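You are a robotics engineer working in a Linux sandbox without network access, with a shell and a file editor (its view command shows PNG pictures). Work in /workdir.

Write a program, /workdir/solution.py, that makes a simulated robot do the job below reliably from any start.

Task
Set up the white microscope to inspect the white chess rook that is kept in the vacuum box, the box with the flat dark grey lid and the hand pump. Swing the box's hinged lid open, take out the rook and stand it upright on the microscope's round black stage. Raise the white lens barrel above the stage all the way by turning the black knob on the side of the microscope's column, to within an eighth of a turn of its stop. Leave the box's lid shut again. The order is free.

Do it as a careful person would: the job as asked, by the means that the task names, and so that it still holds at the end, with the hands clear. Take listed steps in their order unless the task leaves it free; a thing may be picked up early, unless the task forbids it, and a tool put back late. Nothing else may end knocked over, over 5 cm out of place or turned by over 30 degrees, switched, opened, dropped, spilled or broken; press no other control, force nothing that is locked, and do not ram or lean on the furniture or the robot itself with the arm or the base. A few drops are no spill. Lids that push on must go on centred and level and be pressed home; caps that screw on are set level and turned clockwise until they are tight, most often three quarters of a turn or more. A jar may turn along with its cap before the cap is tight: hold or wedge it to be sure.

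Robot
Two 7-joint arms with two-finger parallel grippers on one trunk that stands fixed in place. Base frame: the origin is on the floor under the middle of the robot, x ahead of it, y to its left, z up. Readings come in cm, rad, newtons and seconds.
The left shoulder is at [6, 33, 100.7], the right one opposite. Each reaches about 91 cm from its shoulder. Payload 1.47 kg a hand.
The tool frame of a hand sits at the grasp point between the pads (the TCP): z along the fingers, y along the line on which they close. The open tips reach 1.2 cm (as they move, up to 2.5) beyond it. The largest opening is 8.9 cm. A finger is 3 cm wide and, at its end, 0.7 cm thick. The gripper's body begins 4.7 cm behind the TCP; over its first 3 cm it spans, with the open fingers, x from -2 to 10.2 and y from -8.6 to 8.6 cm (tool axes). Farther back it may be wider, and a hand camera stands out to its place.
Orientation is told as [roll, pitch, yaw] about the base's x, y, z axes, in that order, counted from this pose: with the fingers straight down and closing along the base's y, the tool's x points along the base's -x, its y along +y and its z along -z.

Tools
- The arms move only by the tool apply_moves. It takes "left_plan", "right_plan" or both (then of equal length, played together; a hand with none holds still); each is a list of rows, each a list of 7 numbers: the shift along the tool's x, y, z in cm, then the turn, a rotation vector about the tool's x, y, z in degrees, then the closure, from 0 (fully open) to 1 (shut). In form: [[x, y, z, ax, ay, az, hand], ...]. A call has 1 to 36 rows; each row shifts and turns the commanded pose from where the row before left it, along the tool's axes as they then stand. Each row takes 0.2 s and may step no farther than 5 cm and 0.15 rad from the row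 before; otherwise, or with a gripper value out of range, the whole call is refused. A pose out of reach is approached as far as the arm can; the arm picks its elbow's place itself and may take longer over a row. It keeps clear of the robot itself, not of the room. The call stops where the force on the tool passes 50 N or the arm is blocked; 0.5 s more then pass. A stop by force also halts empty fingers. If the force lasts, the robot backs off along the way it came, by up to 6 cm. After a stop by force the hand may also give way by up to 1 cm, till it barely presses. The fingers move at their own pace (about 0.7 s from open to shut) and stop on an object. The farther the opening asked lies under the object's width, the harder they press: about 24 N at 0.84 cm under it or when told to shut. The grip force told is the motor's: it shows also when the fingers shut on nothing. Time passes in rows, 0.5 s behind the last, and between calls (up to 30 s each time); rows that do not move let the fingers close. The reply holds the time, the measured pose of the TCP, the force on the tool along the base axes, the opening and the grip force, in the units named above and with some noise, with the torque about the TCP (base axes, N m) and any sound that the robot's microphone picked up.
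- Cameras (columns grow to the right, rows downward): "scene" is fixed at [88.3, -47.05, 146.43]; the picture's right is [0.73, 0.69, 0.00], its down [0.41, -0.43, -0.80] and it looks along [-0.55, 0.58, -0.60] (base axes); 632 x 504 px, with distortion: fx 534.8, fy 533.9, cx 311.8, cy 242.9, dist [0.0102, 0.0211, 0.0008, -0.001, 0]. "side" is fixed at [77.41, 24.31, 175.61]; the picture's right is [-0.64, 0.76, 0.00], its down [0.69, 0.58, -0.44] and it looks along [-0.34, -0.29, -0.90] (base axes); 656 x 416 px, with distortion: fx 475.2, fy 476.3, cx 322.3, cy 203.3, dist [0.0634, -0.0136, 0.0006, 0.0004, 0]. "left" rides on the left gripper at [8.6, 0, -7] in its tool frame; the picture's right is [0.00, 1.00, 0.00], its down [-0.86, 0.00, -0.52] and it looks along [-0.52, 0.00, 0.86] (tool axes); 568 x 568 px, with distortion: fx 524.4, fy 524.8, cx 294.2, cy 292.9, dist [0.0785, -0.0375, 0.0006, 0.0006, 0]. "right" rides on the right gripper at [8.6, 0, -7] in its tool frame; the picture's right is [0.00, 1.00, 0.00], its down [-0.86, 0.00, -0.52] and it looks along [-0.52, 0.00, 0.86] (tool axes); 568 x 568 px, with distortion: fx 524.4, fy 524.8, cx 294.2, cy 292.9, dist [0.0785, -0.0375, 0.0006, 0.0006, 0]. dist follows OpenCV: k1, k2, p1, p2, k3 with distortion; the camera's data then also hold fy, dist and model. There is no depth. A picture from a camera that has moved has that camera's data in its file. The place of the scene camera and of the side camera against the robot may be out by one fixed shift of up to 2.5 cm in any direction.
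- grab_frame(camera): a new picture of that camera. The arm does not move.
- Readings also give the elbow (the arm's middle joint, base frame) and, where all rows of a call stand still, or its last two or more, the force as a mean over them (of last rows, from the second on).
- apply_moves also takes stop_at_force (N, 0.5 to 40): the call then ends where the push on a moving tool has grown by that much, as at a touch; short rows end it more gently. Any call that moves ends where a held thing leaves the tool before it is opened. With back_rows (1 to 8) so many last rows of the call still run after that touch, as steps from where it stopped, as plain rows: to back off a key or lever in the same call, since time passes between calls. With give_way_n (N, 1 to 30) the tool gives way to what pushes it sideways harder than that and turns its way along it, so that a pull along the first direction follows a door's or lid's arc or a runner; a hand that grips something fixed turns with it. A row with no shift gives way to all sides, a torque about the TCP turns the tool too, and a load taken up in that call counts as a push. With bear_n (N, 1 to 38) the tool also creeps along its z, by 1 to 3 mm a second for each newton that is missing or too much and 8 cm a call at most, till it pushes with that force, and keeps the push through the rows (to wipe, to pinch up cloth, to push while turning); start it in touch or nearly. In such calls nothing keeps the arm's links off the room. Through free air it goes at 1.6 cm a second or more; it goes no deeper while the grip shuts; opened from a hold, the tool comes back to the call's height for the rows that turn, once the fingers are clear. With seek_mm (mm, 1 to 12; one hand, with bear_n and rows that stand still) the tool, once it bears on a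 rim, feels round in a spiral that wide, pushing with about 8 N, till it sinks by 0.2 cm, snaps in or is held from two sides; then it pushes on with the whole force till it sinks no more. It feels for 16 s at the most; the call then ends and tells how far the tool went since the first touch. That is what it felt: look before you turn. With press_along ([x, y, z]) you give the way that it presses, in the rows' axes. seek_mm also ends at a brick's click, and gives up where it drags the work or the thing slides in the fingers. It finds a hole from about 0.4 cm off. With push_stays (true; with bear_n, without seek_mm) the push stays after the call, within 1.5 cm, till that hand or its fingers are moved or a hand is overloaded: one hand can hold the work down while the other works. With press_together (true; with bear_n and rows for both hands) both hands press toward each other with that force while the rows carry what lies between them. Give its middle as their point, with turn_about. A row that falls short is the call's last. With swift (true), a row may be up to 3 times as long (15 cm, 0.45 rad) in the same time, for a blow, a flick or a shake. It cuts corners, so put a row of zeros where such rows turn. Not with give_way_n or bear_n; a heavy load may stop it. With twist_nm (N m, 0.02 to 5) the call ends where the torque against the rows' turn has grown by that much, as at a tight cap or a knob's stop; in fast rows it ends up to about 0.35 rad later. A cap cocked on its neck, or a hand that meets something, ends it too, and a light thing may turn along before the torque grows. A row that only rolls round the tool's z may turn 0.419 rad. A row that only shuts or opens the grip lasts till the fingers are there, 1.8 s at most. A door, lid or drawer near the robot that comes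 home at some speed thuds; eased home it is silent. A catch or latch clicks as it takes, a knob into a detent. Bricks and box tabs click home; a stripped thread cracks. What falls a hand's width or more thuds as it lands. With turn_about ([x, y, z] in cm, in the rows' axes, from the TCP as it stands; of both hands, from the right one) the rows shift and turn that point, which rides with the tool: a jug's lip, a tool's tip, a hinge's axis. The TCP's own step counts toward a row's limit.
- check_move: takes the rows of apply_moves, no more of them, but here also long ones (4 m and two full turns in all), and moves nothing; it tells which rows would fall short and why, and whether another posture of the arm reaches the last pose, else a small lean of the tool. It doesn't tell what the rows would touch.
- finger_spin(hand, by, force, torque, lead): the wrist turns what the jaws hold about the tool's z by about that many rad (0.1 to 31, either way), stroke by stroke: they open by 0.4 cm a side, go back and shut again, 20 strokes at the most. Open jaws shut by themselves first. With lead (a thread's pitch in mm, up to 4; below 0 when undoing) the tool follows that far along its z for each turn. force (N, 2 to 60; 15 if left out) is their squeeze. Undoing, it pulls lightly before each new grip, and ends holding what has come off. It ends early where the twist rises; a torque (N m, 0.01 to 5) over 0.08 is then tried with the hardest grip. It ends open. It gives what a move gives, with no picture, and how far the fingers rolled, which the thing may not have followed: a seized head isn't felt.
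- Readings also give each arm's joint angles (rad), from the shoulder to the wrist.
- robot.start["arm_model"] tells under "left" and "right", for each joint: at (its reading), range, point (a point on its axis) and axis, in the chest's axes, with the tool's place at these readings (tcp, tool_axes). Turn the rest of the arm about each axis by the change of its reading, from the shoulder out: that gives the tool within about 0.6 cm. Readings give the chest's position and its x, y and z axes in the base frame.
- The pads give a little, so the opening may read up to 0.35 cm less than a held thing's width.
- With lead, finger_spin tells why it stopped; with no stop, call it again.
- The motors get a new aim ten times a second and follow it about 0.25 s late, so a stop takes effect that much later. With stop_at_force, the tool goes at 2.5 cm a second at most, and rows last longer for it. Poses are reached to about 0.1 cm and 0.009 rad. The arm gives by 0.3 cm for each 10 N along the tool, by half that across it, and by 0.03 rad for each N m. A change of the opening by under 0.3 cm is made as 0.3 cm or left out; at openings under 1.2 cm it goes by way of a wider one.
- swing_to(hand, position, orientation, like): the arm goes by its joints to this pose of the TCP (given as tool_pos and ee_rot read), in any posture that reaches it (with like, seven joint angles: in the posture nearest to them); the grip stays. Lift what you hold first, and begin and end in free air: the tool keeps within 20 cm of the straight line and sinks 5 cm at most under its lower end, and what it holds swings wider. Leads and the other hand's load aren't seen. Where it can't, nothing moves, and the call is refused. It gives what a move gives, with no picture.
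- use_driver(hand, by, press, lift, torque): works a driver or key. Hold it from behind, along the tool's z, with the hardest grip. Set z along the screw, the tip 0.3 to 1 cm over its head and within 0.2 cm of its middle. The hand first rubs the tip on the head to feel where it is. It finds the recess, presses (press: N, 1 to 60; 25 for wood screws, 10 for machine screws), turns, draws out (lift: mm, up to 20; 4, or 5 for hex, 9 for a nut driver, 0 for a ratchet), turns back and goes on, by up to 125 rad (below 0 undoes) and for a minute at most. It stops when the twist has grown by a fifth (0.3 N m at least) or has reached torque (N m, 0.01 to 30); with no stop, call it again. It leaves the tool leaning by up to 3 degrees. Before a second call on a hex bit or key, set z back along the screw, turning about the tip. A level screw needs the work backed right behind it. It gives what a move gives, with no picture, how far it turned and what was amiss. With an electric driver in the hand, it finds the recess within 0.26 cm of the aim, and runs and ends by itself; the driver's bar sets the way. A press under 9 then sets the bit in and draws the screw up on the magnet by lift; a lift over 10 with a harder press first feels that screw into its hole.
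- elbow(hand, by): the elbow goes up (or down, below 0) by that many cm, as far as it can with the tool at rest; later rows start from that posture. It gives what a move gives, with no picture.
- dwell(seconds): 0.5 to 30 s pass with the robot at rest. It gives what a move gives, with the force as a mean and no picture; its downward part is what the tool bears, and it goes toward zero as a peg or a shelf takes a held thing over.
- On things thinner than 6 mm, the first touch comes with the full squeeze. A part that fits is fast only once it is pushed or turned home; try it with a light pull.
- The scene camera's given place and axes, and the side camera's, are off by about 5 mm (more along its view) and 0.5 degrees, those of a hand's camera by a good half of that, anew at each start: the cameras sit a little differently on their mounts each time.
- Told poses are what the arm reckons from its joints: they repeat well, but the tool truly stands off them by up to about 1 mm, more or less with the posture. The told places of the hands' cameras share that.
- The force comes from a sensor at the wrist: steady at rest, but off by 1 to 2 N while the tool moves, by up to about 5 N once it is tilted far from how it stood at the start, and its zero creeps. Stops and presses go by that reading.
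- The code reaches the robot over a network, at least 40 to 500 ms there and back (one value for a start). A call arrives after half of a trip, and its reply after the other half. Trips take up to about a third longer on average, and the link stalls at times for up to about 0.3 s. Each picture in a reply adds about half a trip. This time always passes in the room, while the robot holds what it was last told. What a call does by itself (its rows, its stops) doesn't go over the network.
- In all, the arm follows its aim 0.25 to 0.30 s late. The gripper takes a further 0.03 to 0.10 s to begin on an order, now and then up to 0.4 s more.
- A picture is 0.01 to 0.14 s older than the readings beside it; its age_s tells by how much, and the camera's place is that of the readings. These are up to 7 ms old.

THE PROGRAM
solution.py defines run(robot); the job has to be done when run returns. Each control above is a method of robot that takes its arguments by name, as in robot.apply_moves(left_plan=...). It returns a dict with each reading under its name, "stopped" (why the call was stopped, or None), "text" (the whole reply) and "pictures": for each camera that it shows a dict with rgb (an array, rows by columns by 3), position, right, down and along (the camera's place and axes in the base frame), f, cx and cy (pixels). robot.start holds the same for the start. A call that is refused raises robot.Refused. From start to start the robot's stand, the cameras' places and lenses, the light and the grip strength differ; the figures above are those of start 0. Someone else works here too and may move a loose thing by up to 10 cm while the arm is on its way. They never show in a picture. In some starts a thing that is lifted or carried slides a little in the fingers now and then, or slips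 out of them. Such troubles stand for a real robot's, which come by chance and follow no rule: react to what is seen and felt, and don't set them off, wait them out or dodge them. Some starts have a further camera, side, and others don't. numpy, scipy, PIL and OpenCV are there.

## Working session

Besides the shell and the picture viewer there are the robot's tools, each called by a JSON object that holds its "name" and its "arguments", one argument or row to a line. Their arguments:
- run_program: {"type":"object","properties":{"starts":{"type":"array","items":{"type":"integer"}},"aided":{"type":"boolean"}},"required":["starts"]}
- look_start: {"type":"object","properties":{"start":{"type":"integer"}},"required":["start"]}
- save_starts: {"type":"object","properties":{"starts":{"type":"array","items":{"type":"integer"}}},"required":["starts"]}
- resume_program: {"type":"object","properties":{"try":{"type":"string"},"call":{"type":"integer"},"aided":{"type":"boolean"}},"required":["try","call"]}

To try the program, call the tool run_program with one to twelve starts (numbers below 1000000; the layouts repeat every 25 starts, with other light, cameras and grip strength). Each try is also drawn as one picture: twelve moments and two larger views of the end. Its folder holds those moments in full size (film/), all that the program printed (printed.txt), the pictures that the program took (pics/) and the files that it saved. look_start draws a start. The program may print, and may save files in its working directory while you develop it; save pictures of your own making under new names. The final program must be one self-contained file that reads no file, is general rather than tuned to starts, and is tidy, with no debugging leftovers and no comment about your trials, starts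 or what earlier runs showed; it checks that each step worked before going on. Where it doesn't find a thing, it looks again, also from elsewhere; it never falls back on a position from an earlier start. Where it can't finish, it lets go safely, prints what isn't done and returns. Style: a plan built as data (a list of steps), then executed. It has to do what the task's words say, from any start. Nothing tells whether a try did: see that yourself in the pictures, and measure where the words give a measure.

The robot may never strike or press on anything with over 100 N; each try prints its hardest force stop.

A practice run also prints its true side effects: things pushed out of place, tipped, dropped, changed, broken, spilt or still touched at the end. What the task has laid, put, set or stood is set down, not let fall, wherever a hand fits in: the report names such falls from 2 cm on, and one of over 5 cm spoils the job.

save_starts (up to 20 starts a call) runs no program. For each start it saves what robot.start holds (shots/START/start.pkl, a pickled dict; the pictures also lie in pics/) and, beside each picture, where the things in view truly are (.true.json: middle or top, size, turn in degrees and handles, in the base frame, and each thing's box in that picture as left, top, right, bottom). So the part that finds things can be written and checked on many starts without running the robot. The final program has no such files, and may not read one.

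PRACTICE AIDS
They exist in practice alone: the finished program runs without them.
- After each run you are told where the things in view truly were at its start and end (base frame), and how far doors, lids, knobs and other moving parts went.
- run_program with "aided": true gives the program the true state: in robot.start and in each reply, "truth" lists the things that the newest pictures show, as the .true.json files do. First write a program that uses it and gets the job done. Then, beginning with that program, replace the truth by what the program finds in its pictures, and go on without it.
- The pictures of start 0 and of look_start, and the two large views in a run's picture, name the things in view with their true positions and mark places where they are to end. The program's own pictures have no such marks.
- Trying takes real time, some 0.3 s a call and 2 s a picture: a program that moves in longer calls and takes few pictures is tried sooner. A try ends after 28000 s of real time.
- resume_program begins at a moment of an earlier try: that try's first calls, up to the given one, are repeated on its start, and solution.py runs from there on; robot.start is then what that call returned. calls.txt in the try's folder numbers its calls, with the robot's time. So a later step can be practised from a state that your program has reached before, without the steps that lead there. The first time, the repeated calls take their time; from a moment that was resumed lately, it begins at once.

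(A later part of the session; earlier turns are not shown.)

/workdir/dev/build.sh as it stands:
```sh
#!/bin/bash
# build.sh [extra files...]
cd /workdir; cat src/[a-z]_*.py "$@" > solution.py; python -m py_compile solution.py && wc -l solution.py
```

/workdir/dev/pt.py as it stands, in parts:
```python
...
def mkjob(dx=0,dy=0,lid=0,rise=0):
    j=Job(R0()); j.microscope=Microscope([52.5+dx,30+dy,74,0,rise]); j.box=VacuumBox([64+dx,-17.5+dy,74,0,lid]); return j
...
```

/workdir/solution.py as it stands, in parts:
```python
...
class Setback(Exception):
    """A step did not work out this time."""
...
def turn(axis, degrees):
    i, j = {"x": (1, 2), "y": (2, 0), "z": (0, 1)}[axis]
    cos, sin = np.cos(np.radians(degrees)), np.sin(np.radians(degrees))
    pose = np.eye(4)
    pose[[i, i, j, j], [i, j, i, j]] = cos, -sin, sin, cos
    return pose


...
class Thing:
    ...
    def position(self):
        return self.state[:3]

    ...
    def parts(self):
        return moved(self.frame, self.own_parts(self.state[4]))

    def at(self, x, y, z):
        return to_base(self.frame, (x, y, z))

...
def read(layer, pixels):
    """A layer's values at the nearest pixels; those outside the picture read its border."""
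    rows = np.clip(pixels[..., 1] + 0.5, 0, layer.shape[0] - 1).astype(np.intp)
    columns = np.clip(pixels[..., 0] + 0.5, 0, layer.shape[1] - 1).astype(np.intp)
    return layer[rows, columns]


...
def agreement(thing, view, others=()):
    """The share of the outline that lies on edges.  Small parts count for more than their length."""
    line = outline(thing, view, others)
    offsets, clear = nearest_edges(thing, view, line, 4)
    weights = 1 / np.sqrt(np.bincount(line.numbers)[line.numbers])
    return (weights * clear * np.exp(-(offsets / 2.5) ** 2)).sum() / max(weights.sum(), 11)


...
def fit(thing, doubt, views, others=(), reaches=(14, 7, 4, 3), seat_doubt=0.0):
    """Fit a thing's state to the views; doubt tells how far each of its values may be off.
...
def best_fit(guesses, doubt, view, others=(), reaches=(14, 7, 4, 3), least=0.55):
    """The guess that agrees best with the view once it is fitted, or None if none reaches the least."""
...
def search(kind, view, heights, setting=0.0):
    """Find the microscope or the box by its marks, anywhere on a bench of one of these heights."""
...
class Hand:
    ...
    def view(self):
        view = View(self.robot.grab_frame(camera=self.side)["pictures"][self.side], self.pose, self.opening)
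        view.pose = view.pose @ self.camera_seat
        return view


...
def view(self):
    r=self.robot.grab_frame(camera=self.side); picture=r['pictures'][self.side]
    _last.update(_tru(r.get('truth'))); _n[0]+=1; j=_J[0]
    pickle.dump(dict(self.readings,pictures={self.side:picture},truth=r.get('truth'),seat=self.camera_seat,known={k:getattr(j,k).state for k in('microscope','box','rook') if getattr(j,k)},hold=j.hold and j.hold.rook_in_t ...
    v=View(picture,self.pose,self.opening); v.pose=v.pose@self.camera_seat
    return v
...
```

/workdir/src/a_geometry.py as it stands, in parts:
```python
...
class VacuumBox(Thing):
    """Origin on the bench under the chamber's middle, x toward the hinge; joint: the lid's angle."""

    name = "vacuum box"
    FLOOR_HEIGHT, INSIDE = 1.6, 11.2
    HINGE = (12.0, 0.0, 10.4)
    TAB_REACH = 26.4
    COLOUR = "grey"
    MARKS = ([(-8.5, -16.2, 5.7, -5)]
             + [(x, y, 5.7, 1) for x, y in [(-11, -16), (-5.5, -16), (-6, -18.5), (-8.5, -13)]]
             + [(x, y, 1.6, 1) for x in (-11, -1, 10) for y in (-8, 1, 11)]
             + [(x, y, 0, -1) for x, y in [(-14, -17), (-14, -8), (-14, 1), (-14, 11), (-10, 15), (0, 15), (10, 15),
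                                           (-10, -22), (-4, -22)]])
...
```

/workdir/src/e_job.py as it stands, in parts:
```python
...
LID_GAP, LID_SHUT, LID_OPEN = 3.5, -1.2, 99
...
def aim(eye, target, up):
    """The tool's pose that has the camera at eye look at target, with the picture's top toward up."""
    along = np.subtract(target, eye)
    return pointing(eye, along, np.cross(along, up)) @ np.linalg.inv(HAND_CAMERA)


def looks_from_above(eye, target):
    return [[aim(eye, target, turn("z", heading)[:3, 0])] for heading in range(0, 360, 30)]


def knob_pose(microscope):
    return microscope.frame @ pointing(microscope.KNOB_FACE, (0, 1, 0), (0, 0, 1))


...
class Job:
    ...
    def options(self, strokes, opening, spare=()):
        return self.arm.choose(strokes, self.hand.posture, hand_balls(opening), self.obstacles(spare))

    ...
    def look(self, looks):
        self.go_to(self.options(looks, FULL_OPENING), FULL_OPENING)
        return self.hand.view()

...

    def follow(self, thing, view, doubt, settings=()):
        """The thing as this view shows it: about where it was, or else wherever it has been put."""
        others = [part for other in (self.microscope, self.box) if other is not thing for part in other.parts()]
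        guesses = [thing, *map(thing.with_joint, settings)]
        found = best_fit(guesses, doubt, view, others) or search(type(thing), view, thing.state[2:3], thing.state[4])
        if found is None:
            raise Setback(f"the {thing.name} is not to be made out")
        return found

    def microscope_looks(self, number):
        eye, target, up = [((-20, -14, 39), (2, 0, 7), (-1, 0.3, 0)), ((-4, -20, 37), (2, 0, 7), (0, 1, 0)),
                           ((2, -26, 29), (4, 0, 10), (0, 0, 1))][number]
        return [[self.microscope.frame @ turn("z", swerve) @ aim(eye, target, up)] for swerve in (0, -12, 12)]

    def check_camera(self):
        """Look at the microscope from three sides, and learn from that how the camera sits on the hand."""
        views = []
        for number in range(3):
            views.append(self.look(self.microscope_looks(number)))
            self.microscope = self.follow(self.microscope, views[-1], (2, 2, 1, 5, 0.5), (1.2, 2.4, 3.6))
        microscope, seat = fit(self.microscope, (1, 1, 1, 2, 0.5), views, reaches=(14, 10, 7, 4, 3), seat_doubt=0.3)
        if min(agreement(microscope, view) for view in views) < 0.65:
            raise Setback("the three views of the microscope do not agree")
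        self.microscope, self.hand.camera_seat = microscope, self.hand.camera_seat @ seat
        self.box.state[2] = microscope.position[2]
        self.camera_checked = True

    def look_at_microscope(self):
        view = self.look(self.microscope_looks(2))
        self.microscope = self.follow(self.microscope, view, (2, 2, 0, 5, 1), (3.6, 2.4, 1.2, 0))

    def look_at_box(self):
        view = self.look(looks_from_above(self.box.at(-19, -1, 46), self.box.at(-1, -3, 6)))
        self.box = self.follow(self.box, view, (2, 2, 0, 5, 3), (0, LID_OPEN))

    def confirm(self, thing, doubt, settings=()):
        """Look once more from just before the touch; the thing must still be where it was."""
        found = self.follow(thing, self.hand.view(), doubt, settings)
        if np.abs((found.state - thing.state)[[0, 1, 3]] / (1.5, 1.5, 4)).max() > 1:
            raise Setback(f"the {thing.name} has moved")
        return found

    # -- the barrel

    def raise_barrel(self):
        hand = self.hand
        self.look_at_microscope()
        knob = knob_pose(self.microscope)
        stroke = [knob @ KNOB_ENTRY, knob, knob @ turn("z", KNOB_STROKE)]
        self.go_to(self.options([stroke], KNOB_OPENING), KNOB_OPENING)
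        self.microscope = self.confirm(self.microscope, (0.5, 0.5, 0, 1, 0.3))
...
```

{"name": "run_program", "arguments": {
  "starts": [31,32,33],
  "aided": true
}}

```text
start 31: the program ran to its end; ended at 269 s after 135 calls; force stops 0; side effects: none; picture: runs/025_start31/film.png
truly, at the start (base frame, cm): vacuum box lid middle [63.8, -17.5, 84.7], turned to -0.0 degrees (shut 0.0, open 100.0); microscope stage top [52.5, 30.0, 77.0], turned -90.0 degrees; microscope focus knob middle [63.0, 25.3, 89.0], turned to 300.0 degrees (shut 0.0, open 300.0); microscope head middle [54.2, 30.0, 88.6], slid to 3.6 (shut 0.0, open 3.7); microscope power switch middle [44.9, 22.8, 78.3], turned to -24.0 degrees (shut -24.0, open 24.0)
truly, at the end (base frame, cm): vacuum box lid middle [63.8, -17.5, 84.7], turned to -0.0 degrees (shut 0.0, open 100.0); resin rook middle [52.6, 30.0, 79.6], turned -54.0 degrees; microscope stage top [52.5, 30.0, 77.0], turned -90.0 degrees; microscope focus knob middle [63.0, 25.3, 89.0], turned to 2.2 degrees (shut 0.0, open 300.0); microscope head middle [54.2, 30.0, 92.2], slid to 0.03 (shut 0.0, open 3.7); microscope middle [54.0, 30.0, 92.7], turned -90.0 degrees; microscope power switch middle [44.9, 22.8, 78.3], turned to -24.0 degrees (shut -24.0, open 24.0); microscope cord middle [70.4, 20.8, 74.9]; microscope plug middle [80.0, 22.0, 75.3], turned -90.0 degrees; insert press power switch middle [88.4, 2.2, 79.5], turned to -24.0 degrees (shut -24.0, open 24.0); white test lead middle [70.1, 37.4, 74.3]; insert press handle middle [95.3, 9.0, 95.7], slid to -0.0 (shut 0.0, open 6.2); green test lead middle [77.1, 37.4, 74.3]; vacuum box middle [64.0, -21.0, 80.5], turned -90.0 degrees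; insert press middle [96.0, 9.0, 88.5], turned -90.0 degrees; white lead first plug middle [72.2, 49.8, 74.6], turned 0.0 degrees
truly, parts that move: vacuum box lid turns from 0 (shut) to 100 (open) degrees: -0 at the start, -0 to 99.3 on the way, -0 at the end; microscope focus knob turns from 0 (shut) to 300 (open) degrees: 300 at the start, 1.9 to 300 on the way, 2.2 at the end; microscope head slides from 0 (shut) to 37 (open) mm: 36 at the start, 0.2 to 36 on the way, 0.3 at the end; microscope power switch turns from -24 (shut) to 24 (open) degrees: -24 at the start, -24 to -24 on the way, -24 at the end; insert press power switch turns from -24 (shut) to 24 (open) degrees: -24 at the start, -24 to -24 on the way, -24 at the end; insert press handle slides from 0 (shut) to 62 (open) mm: -0 at the start, -0 to -0 on the way, -0 at the end; white lead first plug latch tab turns from 0 (shut) to 7 (open) degrees: -0 at the start, -0 to -0 on the way, -0 at the end; green lead first plug latch tab turns from 0 (shut) to 7 (open) degrees: -0 at the start, -0 to -0 on the way, -0 at the end
scenario low
Done: the barrel is up, the rook stands on the stage and the lid is shut.

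start 32: the program ran to its end; ended at 288 s after 143 calls; force stops 0; side effects: none; picture: runs/025_start32/film.png
truly, at the start (base frame, cm): vacuum box lid middle [63.8, -22.5, 84.7], turned to -0.0 degrees (shut 0.0, open 100.0); microscope stage top [52.5, 25.0, 77.0], turned -90.0 degrees; microscope focus knob middle [63.0, 20.3, 89.0], turned to 300.0 degrees (shut 0.0, open 300.0)
truly, at the end (base frame, cm): vacuum box lid middle [63.8, -22.5, 84.7], turned to -0.0 degrees (shut 0.0, open 100.0); resin rook middle [50.5, 2.9, 76.6], turned -56.0 degrees; microscope stage top [52.5, 25.0, 77.0], turned -90.0 degrees; microscope focus knob middle [63.1, 20.3, 89.0], turned to 2.0 degrees (shut 0.0, open 300.0); vacuum box vent button middle [55.5, -38.7, 79.4], slid to -0.0 (shut 0.0, open 0.3); vacuum pump handle middle [71.0, -39.0, 90.0], slid to -0.0 (shut 0.0, open 7.0); vacuum box middle [64.0, -26.0, 80.5], turned -90.0 degrees; microscope head middle [54.3, 25.0, 92.2], slid to 0.02 (shut 0.0, open 3.7)
truly, parts that move: vacuum box lid turns from 0 (shut) to 100 (open) degrees: -0 at the start, -0 to 98.8 on the way, -0 at the end; microscope focus knob turns from 0 (shut) to 300 (open) degrees: 300 at the start, 2 to 300 on the way, 2 at the end; microscope head slides from 0 (shut) to 37 (open) mm: 36 at the start, 0.2 to 36 on the way, 0.2 at the end; microscope power switch turns from -24 (shut) to 24 (open) degrees: -24 at the start, -24 to -24 on the way, -24 at the end; insert press power switch turns from -24 (shut) to 24 (open) degrees: -24 at the start, -24 to -24 on the way, -24 at the end; insert press handle slides from 0 (shut) to 62 (open) mm: -0 at the start, -0 to -0 on the way, -0 at the end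; white lead first plug latch tab turns from 0 (shut) to 7 (open) degrees: -0 at the start, -0 to -0 on the way, -0 at the end; white lead second plug latch tab turns from 0 (shut) to 7 (open) degrees: -0 at the start, -0 to -0 on the way, -0 at the end
scenario giveup
Could not take the rook by its flank: something is in the fingers' way.
Could not stand the rook on the stage: scenario.
Could not stand the rook on the stage: scenario.
Could not stand the rook on the stage: scenario.
Could not stand the rook on the stage: scenario.
Could not stand the rook on the stage: scenario.
Could not stand the rook on the stage: scenario.
Could not stand the rook on the stage: scenario.
Giving up: cannot stand the rook on the stage.
Could not set the rook on the bench: scenario.
Could not set the rook on the bench: scenario.
Giving up: cannot set the rook on the bench.
Not done: the rook is not on the stage

start 33: the program ran to its end; ended at 278 s after 133 calls; force stops 0; side effects: none; picture: runs/025_start33/film.png
truly, at the start (base frame, cm): vacuum box lid middle [58.8, -22.5, 84.7], turned to -0.0 degrees (shut 0.0, open 100.0); microscope stage top [47.5, 25.0, 77.0], turned -90.0 degrees; microscope focus knob middle [58.0, 20.3, 89.0], turned to 300.0 degrees (shut 0.0, open 300.0); microscope head middle [49.2, 25.0, 88.6], slid to 3.6 (shut 0.0, open 3.7); microscope power switch middle [39.9, 17.8, 78.3], turned to -24.0 degrees (shut -24.0, open 24.0); microscope middle [49.0, 25.0, 92.7], turned -90.0 degrees
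truly, at the end (base frame, cm): vacuum box lid middle [58.8, -22.5, 84.7], turned to -0.0 degrees (shut 0.0, open 100.0); resin rook middle [40.8, 11.1, 76.6], turned -48.0 degrees; microscope stage top [47.5, 25.0, 77.0], turned -90.0 degrees; microscope focus knob middle [58.0, 20.3, 89.0], turned to 2.5 degrees (shut 0.0, open 300.0); vacuum box vent button middle [50.5, -38.7, 79.4], slid to -0.0 (shut 0.0, open 0.3); vacuum pump handle middle [66.0, -39.0, 90.0], slid to -0.0 (shut 0.0, open 7.0); vacuum box middle [59.0, -26.0, 80.5], turned -90.0 degrees; microscope head middle [49.2, 25.0, 92.2], slid to 0.03 (shut 0.0, open 3.7)
truly, parts that move: vacuum box lid turns from 0 (shut) to 100 (open) degrees: -0 at the start, -0 to 98.2 on the way, -0 at the end; microscope focus knob turns from 0 (shut) to 300 (open) degrees: 300 at the start, 2.4 to 300 on the way, 2.5 at the end; microscope head slides from 0 (shut) to 37 (open) mm: 36 at the start, 0.3 to 36 on the way, 0.3 at the end; microscope power switch turns from -24 (shut) to 24 (open) degrees: -24 at the start, -24 to -24 on the way, -24 at the end; insert press power switch turns from -24 (shut) to 24 (open) degrees: -24 at the start, -24 to -24 on the way, -24 at the end; insert press handle slides from 0 (shut) to 62 (open) mm: -0 at the start, -0 to -0 on the way, -0 at the end; white lead first plug latch tab turns from 0 (shut) to 7 (open) degrees: -0 at the start, -0 to -0 on the way, -0 at the end; green lead first plug latch tab turns from 0 (shut) to 7 (open) degrees: -0 at the start, -0 to -0 on the way, -0 at the end
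scenario blocked
Could not stand the rook on the stage: there is no clear way for the arm.
Could not stand the rook on the stage: there is no clear way for the arm.
Could not stand the rook on the stage: there is no clear way for the arm.
Could not stand the rook on the stage: there is no clear way for the arm.
Could not stand the rook on the stage: there is no clear way for the arm.
Could not stand the rook on the stage: there is no clear way for the arm.
Could not stand the rook on the stage: there is no clear way for the arm.
Giving up: cannot stand the rook on the stage.
Could not set the rook on the bench: there is no free spot on the bench.
Could not set the rook on the bench: there is no free spot on the bench.
Giving up: cannot set the rook on the bench.
Not done: the rook is not on the stage
```

```bash
cd /workdir; sed -n '/>> set the rook on the bench/,/>> shut the lid/p' runs/025_start32/moves.txt | cut -c1-210 | head -50; echo; sed -n '/>> take the rook by its flank/,/>> shut the lid/p' runs/025_start31/moves.txt | grep -E ">>|inhand|rook" | sed -E 's/ q\[[^]]*\]//' | cut -c1-150
```

```text
>> set the rook on the bench
swing dq0.05 t146 p[ 63.32 -15.78  92.72] w3.00 F[ 0.7 -0.2  0. ] q[ 0.22  0.47  0.09  1.53 -0.04  1.15 -1.62] armroom 5.3   inhand [-0.05  0.07  0.02] tilt 1.0
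swing dq0.01 t147 p[56.41  3.98 88.65] w3.00 F[ 0.   1.  -0.1] q[ 0.58  0.6   0.07  1.44 -0.04  1.1  -1.63] armroom 6.7   inhand [-0.12  0.02  0.05] tilt 0.0
swing dq0.05 t149 p[52.59  9.86 84.3 ] w3.00 F[ 0.2  0.4 -0.1] q[ 0.67  0.68  0.11  1.44 -0.08  1.02 -1.61] armroom 3.4   inhand [-0.12  0.03  0.  ] tilt 0.0
play1 {'stop_at_force': 6} t150 p[52.44 10.02 84.23] w3.00 F[-0.2  0.5  0. ] q[ 0.66  0.68  0.12  1.44 -0.08  1.02 -1.62] armroom 3.4   inhand [-0.14  0.09  0.03] tilt 1.0
play27 {'stop_at_force': 3} t156 p[52.51 10.02 77.25] w3.00 F[0.4 0.7 0.5] q[ 0.68  0.79  0.08  1.48 -0.07  0.88 -1.62] armroom -1.6 stopped in row 25 (right hand): the force on the tool changed by as much as w
play2  t157 p[52.5  10.02 77.25] w4.55 F[0.2 0.5 0.1] q[ 0.68  0.79  0.08  1.48 -0.07  0.88 -1.62] armroom -1.5   inhand [-0.09  0.05  0.05] tilt 0.0
play5  t159 p[52.5   9.94 84.24] w4.55 F[0.1 0.5 0.1] q[ 0.67  0.68  0.1   1.45 -0.07  1.02 -1.63] armroom 3.4  
   v14 rook [ 52.57  10.03  76.65 -41.83   0.  ] score 0.85 0.86 true [ 52.6  10.   76.6 -57.    0. ]
cpu 3.0
>> take the rook by its flank
swing dq0.00 t161 p[52.56  9.84 87.22] w4.55 F[0.1 0.4 0.1] q[ 0.66  0.64  0.11  1.42 -0.07  1.09 -1.63] armroom 3.4  
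swing dq0.05 t163 p[42.81 11.47 83.65] w4.55 F[0.2 0.5 0.1] q[ 0.7   0.58  0.02  1.66  0.54  1.07 -1.87] armroom 8.2  
swing dq0.04 t164 p[39.21 13.43 84.08] w4.55 F[-0.5  0.1 -0.1] q[ 0.78  0.52 -0.12  1.89  1.17  1.07 -2.13] armroom 9.8  
swing dq0.04 t166 p[42.69 12.95 84.13] w4.55 F[-0.6  0.3 -0.5] q[ 0.85  0.5  -0.25  2.1   1.85  1.09 -2.45] armroom 6.0  
swing dq0.00 t168 p[50.1   5.18 82.89] w4.55 F[-0.6  1.2 -0.1] q[ 0.95  0.49 -0.41  2.32  2.52  1.11 -2.76] armroom 3.3  
play2  t170 p[50.09  5.2  82.9 ] w5.48 F[-0.6  1.3 -0.2] q[ 0.95  0.49 -0.41  2.32  2.52  1.11 -2.76] armroom 3.4  
   v15 rook [ 52.44   9.93  76.65 -41.83   0.  ] score 0.92 0.91 true [ 52.6  10.   76.6 -57.    0. ]
play1  t171 p[50.    5.08 82.89] w5.48 F[-0.7  1.  -0.1] q[ 0.95  0.48 -0.41  2.32  2.52  1.11 -2.76] armroom 3.5  
play8 {'stop_at_force': 8} t174 p[51.56  7.95 79.93] w5.48 F[-0.4  1.3  0.8] q[ 0.94  0.63 -0.37  2.19  2.58  1.11 -2.76] armroom 3.0 stopped in row 7 (right hand): the force on the tool changed by as much as w
play2  t175 p[49.94  5.01 82.88] w5.48 F[-0.6  1.2  0.1] q[ 0.94  0.48 -0.41  2.33  2.52  1.11 -2.77] armroom 3.5  
cpu 0.5
play3  t177 p[49.96  5.03 82.86] w5.48 F[-0.5  1.2  0. ] q[ 0.94  0.48 -0.41  2.33  2.52  1.11 -2.77] armroom 3.4  
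>> find the rook
swing dq0.02 t179 p[45.51 11.22 89.87] w5.48 F[-0.6  0.9  0. ] q[ 0.85  0.37 -0.29  2.2   2.02  1.09 -2.52] armroom 7.8  
swing dq0.03 t180 p[42.4  12.23 95.6 ] w5.48 F[-0.8  1.  -0.4] q[ 0.81  0.27 -0.25  2.07  1.52  1.1  -2.26] armroom 14.8  
swing dq0.01 t182 p[ 42.67   9.83 100.77] w5.48 F[-0.5  0.6 -0.3] q[ 0.71  0.15 -0.13  1.95  1.01  1.07 -2.  ] armroom 14.5  
swing dq0.11 t184 p[ 46.36   5.37 107.31] w5.48 F[-0.2  0.4 -0.5] q[ 0.74  0.04 -0.14  1.81  0.52  1.06 -1.75] armroom 16.4  
play2  t185 p[ 46.27   5.38 107.33] w8.88 F[-0.1  0.4 -0.4] q[ 0.74  0.04 -0.14  1.82  0.52  1.06 -1.75] armroom 16.5  
   v16 rook [50.42  2.82 76.65  0.    0.  ] score 0.99 0.84 true [ 50.5   2.8  76.6 -57.    0. ]
swing dq0.08 t191 p[ 46.78   2.24 102.5 ] w8.88 F[-0.3  0.3 -0.1] q[ 0.71  0.02 -0.16  1.97  0.57  0.97 -1.89] armroom 17.9  
swing dq0.17 t192 p[46.67 -1.44 97.66] w8.88 F[-0.4  0.3 -0.6] q[ 0.68  0.   -0.18  2.12  0.63  0.89 -2.03] armroom 19.9  
   v17 rook [50.4   2.82 76.65  0.    0.  ] score 0.99 0.81 true [ 50.5   2.8  76.6 -57.    0. ]
cpu 5.8
>> take the rook by its flank
play2  t196 p[46.66 -1.4  97.7 ] w5.48 F[-0.2  0.5 -0.3] q[ 0.68  0.   -0.18  2.11  0.62  0.9  -2.02] armroom 19.8  
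swing dq0.04 t198 p[43.14 -0.99 92.34] w5.48 F[ 0.1  0.1 -0.2] q[ 0.75  0.11 -0.14  2.06  0.31  0.99 -1.27] armroom 16.1  
swing dq0.03 t199 p[41.3  -2.21 88.33] w5.48 F[-0.1  0.5  0.3] q[ 0.87  0.21 -0.15  2.    0.    1.09 -0.52] armroom 13.7  
swing dq0.03 t201 p[41.58 -3.43 86.35] w5.48 F[0.  0.6 0.6] q[ 1.04  0.33 -0.21  1.94 -0.29  1.2   0.22] armroom 9.8  
swing dq0.00 t203 p[43.24 -3.13 85.08] w5.48 F[0.  1.5 0.3] q[ 1.13  0.45 -0.18  1.9  -0.61  1.26  0.98] armroom 9.9  
swing dq0.01 t205 p[44.99 -0.26 85.16] w5.48 F[0.3 1.1 1. ] q[ 1.22  0.56 -0.16  1.87 -0.92  1.32  1.73] armroom 6.9  
swing dq0.00 t207 p[45.72  5.52 85.93] w5.48 F[-0.5  1.2  1.3] q[ 1.35  0.68 -0.18  1.83 -1.23  1.38  2.48] armroom 3.4  
swing dq0.00 t208 p[45.71  5.53 82.89] w5.48 F[-0.5  1.6  1.4] q[ 1.34  0.75 -0.17  1.8  -1.23  1.37  2.52] armroom 3.3  
   v18 rook [50.47  2.86 76.65  0.    0.  ] score 0.90 0.91 true [ 50.5   2.8  76.6 -57.    0. ]
play1  t210 p[45.71  5.5  82.9 ] w5.48 F[-0.5  1.4  1.4] q[ 1.34  0.75 -0.17  1.8  -1.23  1.37  2.52] armroom 3.3  
play8 {'stop_at_force': 8} t213 p[50.09  3.2  77.77] w5.48 F[-0.4  1.6  1.5] q[ 1.26  0.87 -0.21  1.76 -1.29  1.26  2.58] armroom 2.2  
play2  t215 p[50.06  3.22 77.77] w3.04 F[-0.4  1.6  1.5] q[ 1.26  0.87 -0.21  1.76 -1.29  1.26  2.58] armroom 2.2  
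play3  t216 p[49.95  3.1  80.92] w3.04 F[-0.4  1.3  0.7] q[ 1.27  0.79 -0.21  1.81 -1.29  1.28  2.55] armroom 1.7   inhand [-0.06 -0.01  0.06] tilt 0.0
cpu 0.7
play3  t218 p[49.96  3.14 80.92] w3.04 F[-0.4  1.4  0.7] q[ 1.27  0.79 -0.21  1.8  -1.29  1.28  2.55] armroom 1.6   inhand [-0.07 -0.06  0.02] tilt 0.0

>> take the rook by its flank
   v15 rook [ 52.27  14.99  76.59 -77.98   0.  ] score 0.94 0.87 true [ 52.3  15.   76.6 -48.    0. ]
play3  t176 p[51.73 14.86 83.51] w3.08 F[-0.8  0.3  0.2] armroom 1.6   inhand [-0.04  0.    0.11] tilt 0.0
>> stand the rook on the stage
swing dq0.02 t178 p[47.43 17.64 87.9 ] w3.08 F[-0.9  0.4  0.5] armroom 5.0   inhand [-2.56 -0.05  0.71] tilt 1.0
swing dq0.00 t179 p[44.04 26.29 88.04] w3.08 F[-0.8  0.1  0.1] armroom 3.1   inhand [-2.49  0.06  0.77] tilt 1.0
swing dq0.00 t181 p[46.12 29.25 84.  ] w3.08 F[-0.8  0.4 -0.1] armroom 1.8   inhand [-2.55  0.02  0.74] tilt 0.0
play4 {'stop_at_force': 6} t184 p[51.86 29.86 83.79] w3.08 F[-1.1  0.3  0.2] armroom 0.7   inhand [-2.55  0.02  0.7 ] tilt 0.0
play14 {'stop_at_force': 3} t185 p[51.86 29.86 83.24] w3.08 F[-0.7  0.1  1. ] armroom 1.0 stopped in row 5 (right hand): the force on the tool changed
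play13 {'stop_at_force': 3} t187 p[51.87 29.9  83.24] w3.08 F[-0.7  0.3  1.3] armroom 1.0 stopped in row 3 (right hand): the force on the tool changed
play2  t188 p[51.87 29.9  83.23] w4.71 F[-0.8  0.1  0.7] armroom 1.0   inhand [-2.47 -0.02  0.77] tilt 0.0
   v16 rook [  52.54   30.01   79.59 -156.89    0.  ] score 0.75 0.76 true [ 52.6  30.   79.6 -54.    0. ]
>> shut the lid
```

```bash
cd /workdir; python - <<'E'
p='src/e_job.py'; s=open(p).read()
def rep(a,b):
    global s
    assert s.count(a)==1,(s.count(a),a); s=s.replace(a,b)
old=s[s.index("    def follow(self, thing"):s.index("    # -- the barrel")]
rep(old,'''    def follow(self, thing, view, doubt, settings=()):
        """The thing as this view shows it: about where it was, or else wherever it has been put; or None."""
        others = [part for other in (self.microscope, self.box) if other is not thing for part in other.parts()]
        guesses = [thing, *map(thing.with_joint, settings)]
        return best_fit(guesses, doubt, view, others) or search(type(thing), view, thing.state[2:3], thing.state[4])

    def check_camera(self):
        """Look at the microscope from three sides, and learn from that how the camera sits on the hand."""
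        views = []
        for looks in microscope_looks(self.microscope)[::-1]:
            views.append(self.look(looks))
            found = self.follow(self.microscope, views[-1], (2, 2, 1, 5, 0.5), (1.2, 2.4, 3.6))
            self.microscope = found or self.microscope
        microscope, seat = fit(self.microscope, (1, 1, 1, 2, 0.5), views, reaches=(14, 10, 7, 4, 3), seat_doubt=0.3)
        if min(agreement(microscope, view) for view in views) < 0.65:
            self.microscope = None
            raise Setback("the three views of the microscope do not agree")
        self.microscope, self.hand.camera_seat = microscope, self.hand.camera_seat @ seat
        self.box.state[2] = microscope.position[2]
        self.camera_checked = True

    def make_out(self, thing, sides, doubt, settings):
        """Look at a thing from one side after the other until it is made out."""
        for looks in sides:
            if found := self.follow(thing, self.look(looks), doubt, settings):
                return found
        raise Setback(f"the {thing.name} is not to be made out")

    def look_at_microscope(self):
        sides = microscope_looks(self.microscope)
        self.microscope = self.make_out(self.microscope, sides, (2, 2, 0, 5, 1), (3.6, 2.4, 1.2, 0))

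    def look_at_box(self):
        self.box = self.make_out(self.box, box_looks(self.box), (2, 2, 0, 5, 3), (0, LID_OPEN))

    def confirm(self, thing, doubt, settings=()):
        """Look once more from just before the touch; the thing must still be where it was."""
        found = self.follow(thing, self.hand.view(), doubt, settings)
        if found is None or np.abs((found.state - thing.state)[[0, 1, 3]] / (1.5, 1.5, 4)).max() > 1:
            raise Setback(f"the {thing.name} is not where it was")
        return found

''')
rep('''def knob_pose(microscope):''','''def microscope_looks(microscope):
    """For each of three sides, the poses that look at the microscope from there."""
    sides = [((2, -26, 29), (4, 0, 10), (0, 0, 1)), ((-4, -20, 37), (2, 0, 7), (0, 1, 0)),
             ((-20, -14, 39), (2, 0, 7), (-1, 0.3, 0))]
    return [[[microscope.frame @ turn("z", swerve) @ aim(*side)] for swerve in (0, -12, 12)] for side in sides]


def box_looks(box):
    return [looks_from_above(box.at(*eye), box.at(-1, -3, 6)) for eye in ((-19, -1, 46), (-20, 14, 44), (-24, -14, 42))]


def knob_pose(microscope):''')
open(p,'w').write(s)
E
cat > /tmp/t.py <<'E'
exec(open('/workdir/dev/pt.py').read())
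for dx in (0,-5):
  for dy in (0,-5,-10):
    print(dx,dy,[[len(j.options(l,8.9)) for l in box_looks(j.box)+microscope_looks(j.microscope)] for j in (mkjob(dx,dy,0,0),mkjob(dx,dy,99,3.6))])
E
python /tmp/t.py; dev/build.sh; awk 'length>120{print FILENAME": "FNR": "length}' solution.py; python -m pyflakes solution.py 2>&1 | head; python - <<'E'
import re
s=open('/workdir/solution.py').read()
names=set(re.findall(r'^\s*(?:def|class) (\w+)',s,re.M))|set(re.findall(r'\b([A-Z][A-Z_]{2,})\b',s))
print([n for n in names if len(re.findall(r'\b'+n+r'\b',s))<2])
E
```

```text
0 0 [[11, 11, 12, 3, 3, 3], [11, 11, 12, 3, 3, 3]]
0 -5 [[12, 12, 12, 3, 3, 3], [12, 12, 12, 3, 3, 3]]
0 -10 [[11, 12, 12, 3, 3, 3], [11, 12, 12, 3, 3, 3]]
-5 0 [[11, 12, 12, 3, 3, 3], [11, 12, 12, 3, 3, 3]]
-5 -5 [[11, 12, 12, 3, 3, 3], [11, 12, 12, 3, 3, 3]]
-5 -10 [[11, 11, 12, 3, 3, 3], [11, 11, 12, 3, 3, 3]]
1334 solution.py
python3.13: No module named pyflakes
['FLOOR_HEIGHT', 'MORPH_OPEN', 'TCP', 'INTER_LINEAR', 'MORPH_ELLIPSE', 'run', 'BORDER_REPLICATE']
```

```bash
cd /workdir; sed -i 's/    FLOOR_HEIGHT, INSIDE = 1.6, 11.2/    INSIDE = 11.2/' src/a_geometry.py; dev/build.sh; cp solution.py /tmp/clean_v1.py; grep -nE "open\(|pickle|truth|/workdir|start [0-9]" solution.py; md5sum solution.py
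```

```text
1334 solution.py
1260:    def lid_is_open(self):
1267:        return self.lid_is_open() or (self.rook_last_at is not None and not self.box.contains(self.rook_last_at))
5a1ad4469ca7d9b367e1fc7f301bbeb3  solution.py
```

{"name": "run_program", "arguments": {
  "starts": [140,241,342,443,544,645]
}}

```text
start 140: the program ran to its end; ended at 292 s after 124 calls; force stops 0; side effects: none; picture: runs/026_start140/film.png
truly, at the start (base frame, cm): vacuum box lid middle [63.8, -22.5, 84.7], turned to -0.0 degrees (shut 0.0, open 100.0); resin rook middle [64.0, -22.5, 78.2], turned -90.0 degrees; microscope stage top [52.5, 25.0, 77.0], turned -90.0 degrees; microscope focus knob middle [63.0, 20.3, 89.0], turned to 300.0 degrees (shut 0.0, open 300.0); microscope head middle [54.2, 25.0, 88.6], slid to 3.6 (shut 0.0, open 3.7); microscope power switch middle [44.9, 17.8, 78.3], turned to -24.0 degrees (shut -24.0, open 24.0)
truly, at the end (base frame, cm): vacuum box lid middle [63.8, -22.5, 84.7], turned to -0.0 degrees (shut 0.0, open 100.0); resin rook middle [52.7, 24.9, 79.6], turned -37.0 degrees; microscope stage top [52.6, 25.0, 77.0], turned -90.0 degrees; microscope focus knob middle [63.1, 20.3, 89.0], turned to 2.7 degrees (shut 0.0, open 300.0); microscope head middle [54.3, 25.0, 92.2], slid to 0.03 (shut 0.0, open 3.7); microscope middle [54.1, 25.0, 92.7], turned -90.0 degrees; microscope cord middle [70.4, 15.9, 74.9]; microscope power switch middle [45.0, 17.8, 78.3], turned to -24.0 degrees (shut -24.0, open 24.0); microscope plug middle [80.0, 17.0, 75.3], turned -90.0 degrees; insert press power switch middle [88.4, -2.8, 79.5], turned to -24.0 degrees (shut -24.0, open 24.0); white test lead middle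 [70.1, 32.4, 74.3]; insert press handle middle [95.3, 4.0, 95.7], slid to -0.0 (shut 0.0, open 6.2); green test lead middle [77.1, 32.4, 74.3]; vacuum box middle [64.0, -26.0, 80.5], turned -90.0 degrees; insert press middle [96.0, 4.0, 88.5], turned -90.0 degrees; white lead first plug middle [72.2, 44.8, 74.6], turned 0.0 degrees
truly, parts that move: vacuum box lid turns from 0 (shut) to 100 (open) degrees: -0 at the start, -0 to 100 on the way, -0 at the end; microscope focus knob turns from 0 (shut) to 300 (open) degrees: 300 at the start, 2.6 to 300 on the way, 2.7 at the end; microscope head slides from 0 (shut) to 37 (open) mm: 36 at the start, 0.3 to 36 on the way, 0.3 at the end; microscope power switch turns from -24 (shut) to 24 (open) degrees: -24 at the start, -24 to -24 on the way, -24 at the end; insert press power switch turns from -24 (shut) to 24 (open) degrees: -24 at the start, -24 to -24 on the way, -24 at the end; insert press handle slides from 0 (shut) to 62 (open) mm: -0 at the start, -0 to -0 on the way, -0 at the end; white lead first plug latch tab turns from 0 (shut) to 7 (open) degrees: -0 at the start, -0 to -0 on the way, -0 at the end; white lead second plug latch tab turns from 0 (shut) to 7 (open) degrees: -0 at the start, -0 to -0 on the way, -0 at the end
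Done: the barrel is up, the rook stands on the stage and the lid is shut.

start 241: the program ran to its end; ended at 267 s after 125 calls; force stops 0; side effects: none; picture: runs/026_start241/film.png
truly, at the start (base frame, cm): vacuum box lid middle [63.8, -27.5, 84.7], turned to -0.0 degrees (shut 0.0, open 100.0); resin rook middle [64.0, -27.5, 78.2], turned -90.0 degrees; microscope stage top [52.5, 20.0, 77.0], turned -90.0 degrees; microscope focus knob middle [63.0, 15.3, 89.0], turned to 300.0 degrees (shut 0.0, open 300.0)
truly, at the end (base frame, cm): vacuum box lid middle [63.8, -27.5, 84.7], turned to -0.0 degrees (shut 0.0, open 100.0); resin rook middle [52.7, 20.1, 79.6], turned -21.0 degrees; microscope stage top [52.5, 20.0, 77.0], turned -90.0 degrees; microscope focus knob middle [63.1, 15.3, 89.0], turned to 2.0 degrees (shut 0.0, open 300.0); microscope head middle [54.3, 20.0, 92.2], slid to 0.02 (shut 0.0, open 3.7); microscope middle [54.0, 20.0, 92.7], turned -90.0 degrees; microscope power switch middle [45.0, 12.8, 78.3], turned to -24.0 degrees (shut -24.0, open 24.0); microscope cord middle [70.4, 10.8, 74.9]; microscope plug middle [80.0, 12.0, 75.3], turned -90.0 degrees; insert press power switch middle [88.4, -7.8, 79.5], turned to -24.0 degrees (shut -24.0, open 24.0); white test lead middle [70.1, 27.4, 74.3]; insert press handle middle [95.3, -1.0, 95.7], slid to -0.0 (shut 0.0, open 6.2); green test lead middle [77.1, 27.4, 74.3]; vacuum box middle [64.0, -31.0, 80.5], turned -90.0 degrees; insert press middle [96.0, -1.0, 88.5], turned -90.0 degrees; white lead first plug middle [72.2, 39.8, 74.6], turned 0.0 degrees
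truly, parts that move: vacuum box lid turns from 0 (shut) to 100 (open) degrees: -0 at the start, -0 to 100 on the way, -0 at the end; microscope focus knob turns from 0 (shut) to 300 (open) degrees: 300 at the start, 1.9 to 300 on the way, 2 at the end; microscope head slides from 0 (shut) to 37 (open) mm: 36 at the start, 0.2 to 36 on the way, 0.2 at the end; microscope power switch turns from -24 (shut) to 24 (open) degrees: -24 at the start, -24 to -24 on the way, -24 at the end; insert press power switch turns from -24 (shut) to 24 (open) degrees: -24 at the start, -24 to -24 on the way, -24 at the end; insert press handle slides from 0 (shut) to 62 (open) mm: -0 at the start, -0 to -0 on the way, -0 at the end; white lead first plug latch tab turns from 0 (shut) to 7 (open) degrees: -0 at the start, -0 to -0 on the way, -0 at the end; white lead second plug latch tab turns from 0 (shut) to 7 (open) degrees: -0 at the start, -0 to -0 on the way, -0 at the end
Done: the barrel is up, the rook stands on the stage and the lid is shut.

start 342: the program ran to its end; ended at 246 s after 124 calls; force stops 0; side effects: none; picture: runs/026_start342/film.png
truly, at the start (base frame, cm): vacuum box lid middle [63.8, -22.5, 84.7], turned to -0.0 degrees (shut 0.0, open 100.0); resin rook middle [64.0, -22.5, 78.2], turned -90.0 degrees; microscope stage top [52.5, 25.0, 77.0], turned -90.0 degrees; microscope focus knob middle [63.0, 20.3, 89.0], turned to 300.0 degrees (shut 0.0, open 300.0); microscope head middle [54.2, 25.0, 88.6], slid to 3.6 (shut 0.0, open 3.7); microscope power switch middle [44.9, 17.8, 78.3], turned to -24.0 degrees (shut -24.0, open 24.0)
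truly, at the end (base frame, cm): vacuum box lid middle [63.8, -22.5, 84.7], turned to -0.0 degrees (shut 0.0, open 100.0); resin rook middle [52.5, 25.2, 79.6], turned -30.0 degrees; microscope stage top [52.5, 25.0, 77.0], turned -90.0 degrees; microscope focus knob middle [63.0, 20.3, 89.0], turned to 3.4 degrees (shut 0.0, open 300.0); microscope head middle [54.2, 25.0, 92.2], slid to 0.04 (shut 0.0, open 3.7); microscope middle [54.0, 25.0, 92.7], turned -90.0 degrees; microscope power switch middle [44.9, 17.8, 78.3], turned to -24.0 degrees (shut -24.0, open 24.0); microscope cord middle [70.4, 15.8, 74.9]; microscope plug middle [80.0, 17.0, 75.3], turned -90.0 degrees; insert press power switch middle [88.4, -2.8, 79.5], turned to -24.0 degrees (shut -24.0, open 24.0); white test lead middle [70.1, 32.4, 74.3]; insert press handle middle [95.3, 4.0, 95.7], slid to -0.0 (shut 0.0, open 6.2); green test lead middle [77.1, 32.4, 74.3]; vacuum box middle [64.0, -26.0, 80.5], turned -90.0 degrees; insert press middle [96.0, 4.0, 88.5], turned -90.0 degrees; white lead first plug middle [72.2, 44.8, 74.6], turned 0.0 degrees
truly, parts that move: vacuum box lid turns from 0 (shut) to 100 (open) degrees: -0 at the start, -0 to 99.3 on the way, -0 at the end; microscope focus knob turns from 0 (shut) to 300 (open) degrees: 300 at the start, 3.3 to 300 on the way, 3.4 at the end; microscope head slides from 0 (shut) to 37 (open) mm: 36 at the start, 0.4 to 36 on the way, 0.4 at the end; microscope power switch turns from -24 (shut) to 24 (open) degrees: -24 at the start, -24 to -24 on the way, -24 at the end; insert press power switch turns from -24 (shut) to 24 (open) degrees: -24 at the start, -24 to -24 on the way, -24 at the end; insert press handle slides from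 0 (shut) to 62 (open) mm: -0 at the start, -0 to -0 on the way, -0 at the end; white lead first plug latch tab turns from 0 (shut) to 7 (open) degrees: -0 at the start, -0 to -0 on the way, -0 at the end; white lead second plug latch tab turns from 0 (shut) to 7 (open) degrees: -0 at the start, -0 to -0 on the way, -0 at the end
Done: the barrel is up, the rook stands on the stage and the lid is shut.

start 443: the program ran to its end; ended at 308 s after 147 calls; force stops 0; side effects: none; picture: runs/026_start443/film.png
truly, at the start (base frame, cm): vacuum box lid middle [63.8, -27.5, 84.7], turned to -0.0 degrees (shut 0.0, open 100.0); resin rook middle [64.0, -27.5, 78.2], turned -90.0 degrees; microscope stage top [52.5, 20.0, 77.0], turned -90.0 degrees; microscope focus knob middle [63.0, 15.3, 89.0], turned to 300.0 degrees (shut 0.0, open 300.0); microscope head middle [54.2, 20.0, 88.6], slid to 3.6 (shut 0.0, open 3.7); microscope power switch middle [44.9, 12.8, 78.3], turned to -24.0 degrees (shut -24.0, open 24.0); microscope middle [54.0, 20.0, 92.7], turned -90.0 degrees
truly, at the end (base frame, cm): vacuum box lid middle [63.8, -27.5, 84.7], turned to -0.0 degrees (shut 0.0, open 100.0); resin rook middle [52.8, 20.0, 79.6], turned -83.0 degrees; microscope stage top [52.5, 20.0, 77.0], turned -90.0 degrees; microscope focus knob middle [63.0, 15.3, 89.0], turned to 1.8 degrees (shut 0.0, open 300.0); microscope head middle [54.2, 20.0, 92.2], slid to 0.02 (shut 0.0, open 3.7); microscope middle [54.0, 20.0, 92.7], turned -90.0 degrees; microscope power switch middle [44.9, 12.8, 78.3], turned to -24.0 degrees (shut -24.0, open 24.0); microscope cord middle [70.4, 10.8, 74.9]; microscope plug middle [80.0, 12.0, 75.3],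 turned -90.0 degrees; insert press power switch middle [88.4, -7.8, 79.5], turned to -24.0 degrees (shut -24.0, open 24.0); white test lead middle [70.1, 27.4, 74.3]; insert press handle middle [95.3, -1.0, 95.7], slid to -0.0 (shut 0.0, open 6.2); green test lead middle [77.1, 27.4, 74.3]; vacuum box middle [64.0, -31.0, 80.5], turned -90.0 degrees; insert press middle [96.0, -1.0, 88.5], turned -90.0 degrees; white lead first plug middle [72.2, 39.8, 74.6], turned 0.0 degrees
truly, parts that move: vacuum box lid turns from 0 (shut) to 100 (open) degrees: -0 at the start, -0 to 99.3 on the way, -0 at the end; microscope focus knob turns from 0 (shut) to 300 (open) degrees: 300 at the start, 1.7 to 300 on the way, 1.8 at the end; microscope head slides from 0 (shut) to 37 (open) mm: 36 at the start, 0.2 to 36 on the way, 0.2 at the end; microscope power switch turns from -24 (shut) to 24 (open) degrees: -24 at the start, -24 to -24 on the way, -24 at the end; insert press power switch turns from -24 (shut) to 24 (open) degrees: -24 at the start, -24 to -24 on the way, -24 at the end; insert press handle slides from 0 (shut) to 62 (open) mm: -0 at the start, -0 to -0 on the way, -0 at the end; white lead first plug latch tab turns from 0 (shut) to 7 (open) degrees: -0 at the start, -0 to -0 on the way, -0 at the end; white lead second plug latch tab turns from 0 (shut) to 7 (open) degrees: -0 at the start, -0 to -0 on the way, -0 at the end
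Could not stand the rook on the stage: the hand did not get where it should (stopped (right hand): the held thing left the tool; the commanded pose is now the measured one).
Done: the barrel is up, the rook stands on the stage and the lid is shut.

start 544: the program ran to its end; ended at 315 s after 166 calls; force stops 0; side effects: none; picture: runs/026_start544/film.png
truly, at the start (base frame, cm): vacuum box lid middle [58.8, -27.5, 84.7], turned to -0.0 degrees (shut 0.0, open 100.0); microscope stage top [47.5, 20.0, 77.0], turned -90.0 degrees; microscope focus knob middle [58.0, 15.3, 89.0], turned to 300.0 degrees (shut 0.0, open 300.0)
truly, at the end (base frame, cm): vacuum box lid middle [58.8, -27.5, 84.7], turned to -0.0 degrees (shut 0.0, open 100.0); resin rook middle [47.6, 20.0, 79.6], turned -45.0 degrees; microscope stage top [47.5, 20.0, 77.0], turned -90.0 degrees; microscope focus knob middle [58.0, 15.3, 89.0], turned to 2.0 degrees (shut 0.0, open 300.0); microscope head middle [49.2, 20.0, 92.2], slid to 0.02 (shut 0.0, open 3.7); microscope middle [49.0, 20.0, 92.7], turned -90.0 degrees; microscope power switch middle [39.9, 12.8, 78.3], turned to -24.0 degrees (shut -24.0, open 24.0); microscope cord middle [65.4, 10.8, 74.9]; microscope plug middle [75.0, 12.0, 75.3], turned -90.0 degrees; insert press power switch middle [83.4, -7.8, 79.5], turned to -24.0 degrees (shut -24.0, open 24.0); white test lead middle [65.1, 27.4, 74.3]; insert press handle middle [90.3, -1.0, 95.7], slid to -0.0 (shut 0.0, open 6.2); green test lead middle [72.1, 27.4, 74.3]; vacuum box middle [59.0, -31.0, 80.5], turned -90.0 degrees; insert press middle [91.0, -1.0, 88.5], turned -90.0 degrees; white lead first plug middle [67.2, 39.8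, 74.6], turned 0.0 degrees
truly, parts that move: vacuum box lid turns from 0 (shut) to 100 (open) degrees: -0 at the start, -0 to 100 on the way, -0 at the end; microscope focus knob turns from 0 (shut) to 300 (open) degrees: 300 at the start, 1.9 to 300 on the way, 2 at the end; microscope head slides from 0 (shut) to 37 (open) mm: 36 at the start, 0.2 to 36 on the way, 0.2 at the end; microscope power switch turns from -24 (shut) to 24 (open) degrees: -24 at the start, -24 to -24 on the way, -24 at the end; insert press power switch turns from -24 (shut) to 24 (open) degrees: -24 at the start, -24 to -24 on the way, -24 at the end; insert press handle slides from 0 (shut) to 62 (open) mm: -0 at the start, -0 to -0 on the way, -0 at the end; green lead first plug latch tab turns from 0 (shut) to 7 (open) degrees: -0 at the start, -0 to -0 on the way, -0 at the end; white lead first plug latch tab turns from 0 (shut) to 7 (open) degrees: -0 at the start, -0 to -0 on the way, -0 at the end
Could not take the rook from above: the rook is not between the fingers.
Could not take the rook from above: something is in the fingers' way.
Could not stand the rook on the stage: the rook is not where it should be.
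Done: the barrel is up, the rook stands on the stage and the lid is shut.

start 645: the program ran to its end; ended at 237 s after 125 calls; force stops 0; side effects: none; picture: runs/026_start645/film.png
truly, at the start (base frame, cm): vacuum box lid middle [58.8, -27.5, 84.7], turned to -0.0 degrees (shut 0.0, open 100.0); microscope stage top [47.5, 20.0, 77.0], turned -90.0 degrees; microscope focus knob middle [58.0, 15.3, 89.0], turned to 300.0 degrees (shut 0.0, open 300.0); microscope head middle [49.2, 20.0, 88.6], slid to 3.6 (shut 0.0, open 3.7); microscope middle [49.0, 20.0, 92.7], turned -90.0 degrees; microscope power switch middle [39.9, 12.8, 78.3], turned to -24.0 degrees (shut -24.0, open 24.0)
truly, at the end (base frame, cm): vacuum box lid middle [58.8, -27.5, 84.7], turned to -0.0 degrees (shut 0.0, open 100.0); resin rook middle [47.5, 20.0, 79.6], turned -21.0 degrees; microscope stage top [47.5, 20.0, 77.0], turned -90.0 degrees; microscope focus knob middle [58.0, 15.3, 89.0], turned to 2.3 degrees (shut 0.0, open 300.0); microscope head middle [49.2, 20.0, 92.2], slid to 0.03 (shut 0.0, open 3.7); microscope middle [49.0, 20.0, 92.7], turned -90.0 degrees; microscope power switch middle [39.9, 12.8, 78.3], turned to -24.0 degrees (shut -24.0, open 24.0); microscope cord middle [65.4, 10.8, 74.9]; microscope plug middle [75.0, 12.0, 75.3], turned -90.0 degrees; insert press power switch middle [83.4, -7.8, 79.5], turned to -24.0 degrees (shut -24.0, open 24.0); white test lead middle [65.1, 27.4, 74.3]; insert press handle middle [90.3, -1.0, 95.7], slid to -0.0 (shut 0.0, open 6.2); green test lead middle [72.1, 27.4, 74.3]; vacuum box middle [59.0, -31.0, 80.5], turned -90.0 degrees; insert press middle [91.0, -1.0, 88.5],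 turned -90.0 degrees; white lead first plug middle [67.2, 39.8, 74.6], turned 0.0 degrees
truly, parts that move: vacuum box lid turns from 0 (shut) to 100 (open) degrees: -0 at the start, -0 to 99.5 on the way, -0 at the end; microscope focus knob turns from 0 (shut) to 300 (open) degrees: 300 at the start, 2.3 to 300 on the way, 2.3 at the end; microscope head slides from 0 (shut) to 37 (open) mm: 36 at the start, 0.3 to 36 on the way, 0.3 at the end; microscope power switch turns from -24 (shut) to 24 (open) degrees: -24 at the start, -24 to -24 on the way, -24 at the end; insert press power switch turns from -24 (shut) to 24 (open) degrees: -24 at the start, -24 to -24 on the way, -24 at the end; insert press handle slides from 0 (shut) to 62 (open) mm: -0 at the start, -0 to -0 on the way, -0 at the end; white lead first plug latch tab turns from 0 (shut) to 7 (open) degrees: -0 at the start, -0 to -0 on the way, -0 at the end; white lead second plug latch tab turns from 0 (shut) to 7 (open) degrees: -0 at the start, -0 to -0 on the way, -0 at the end
Done: the barrel is up, the rook stands on the stage and the lid is shut.
```

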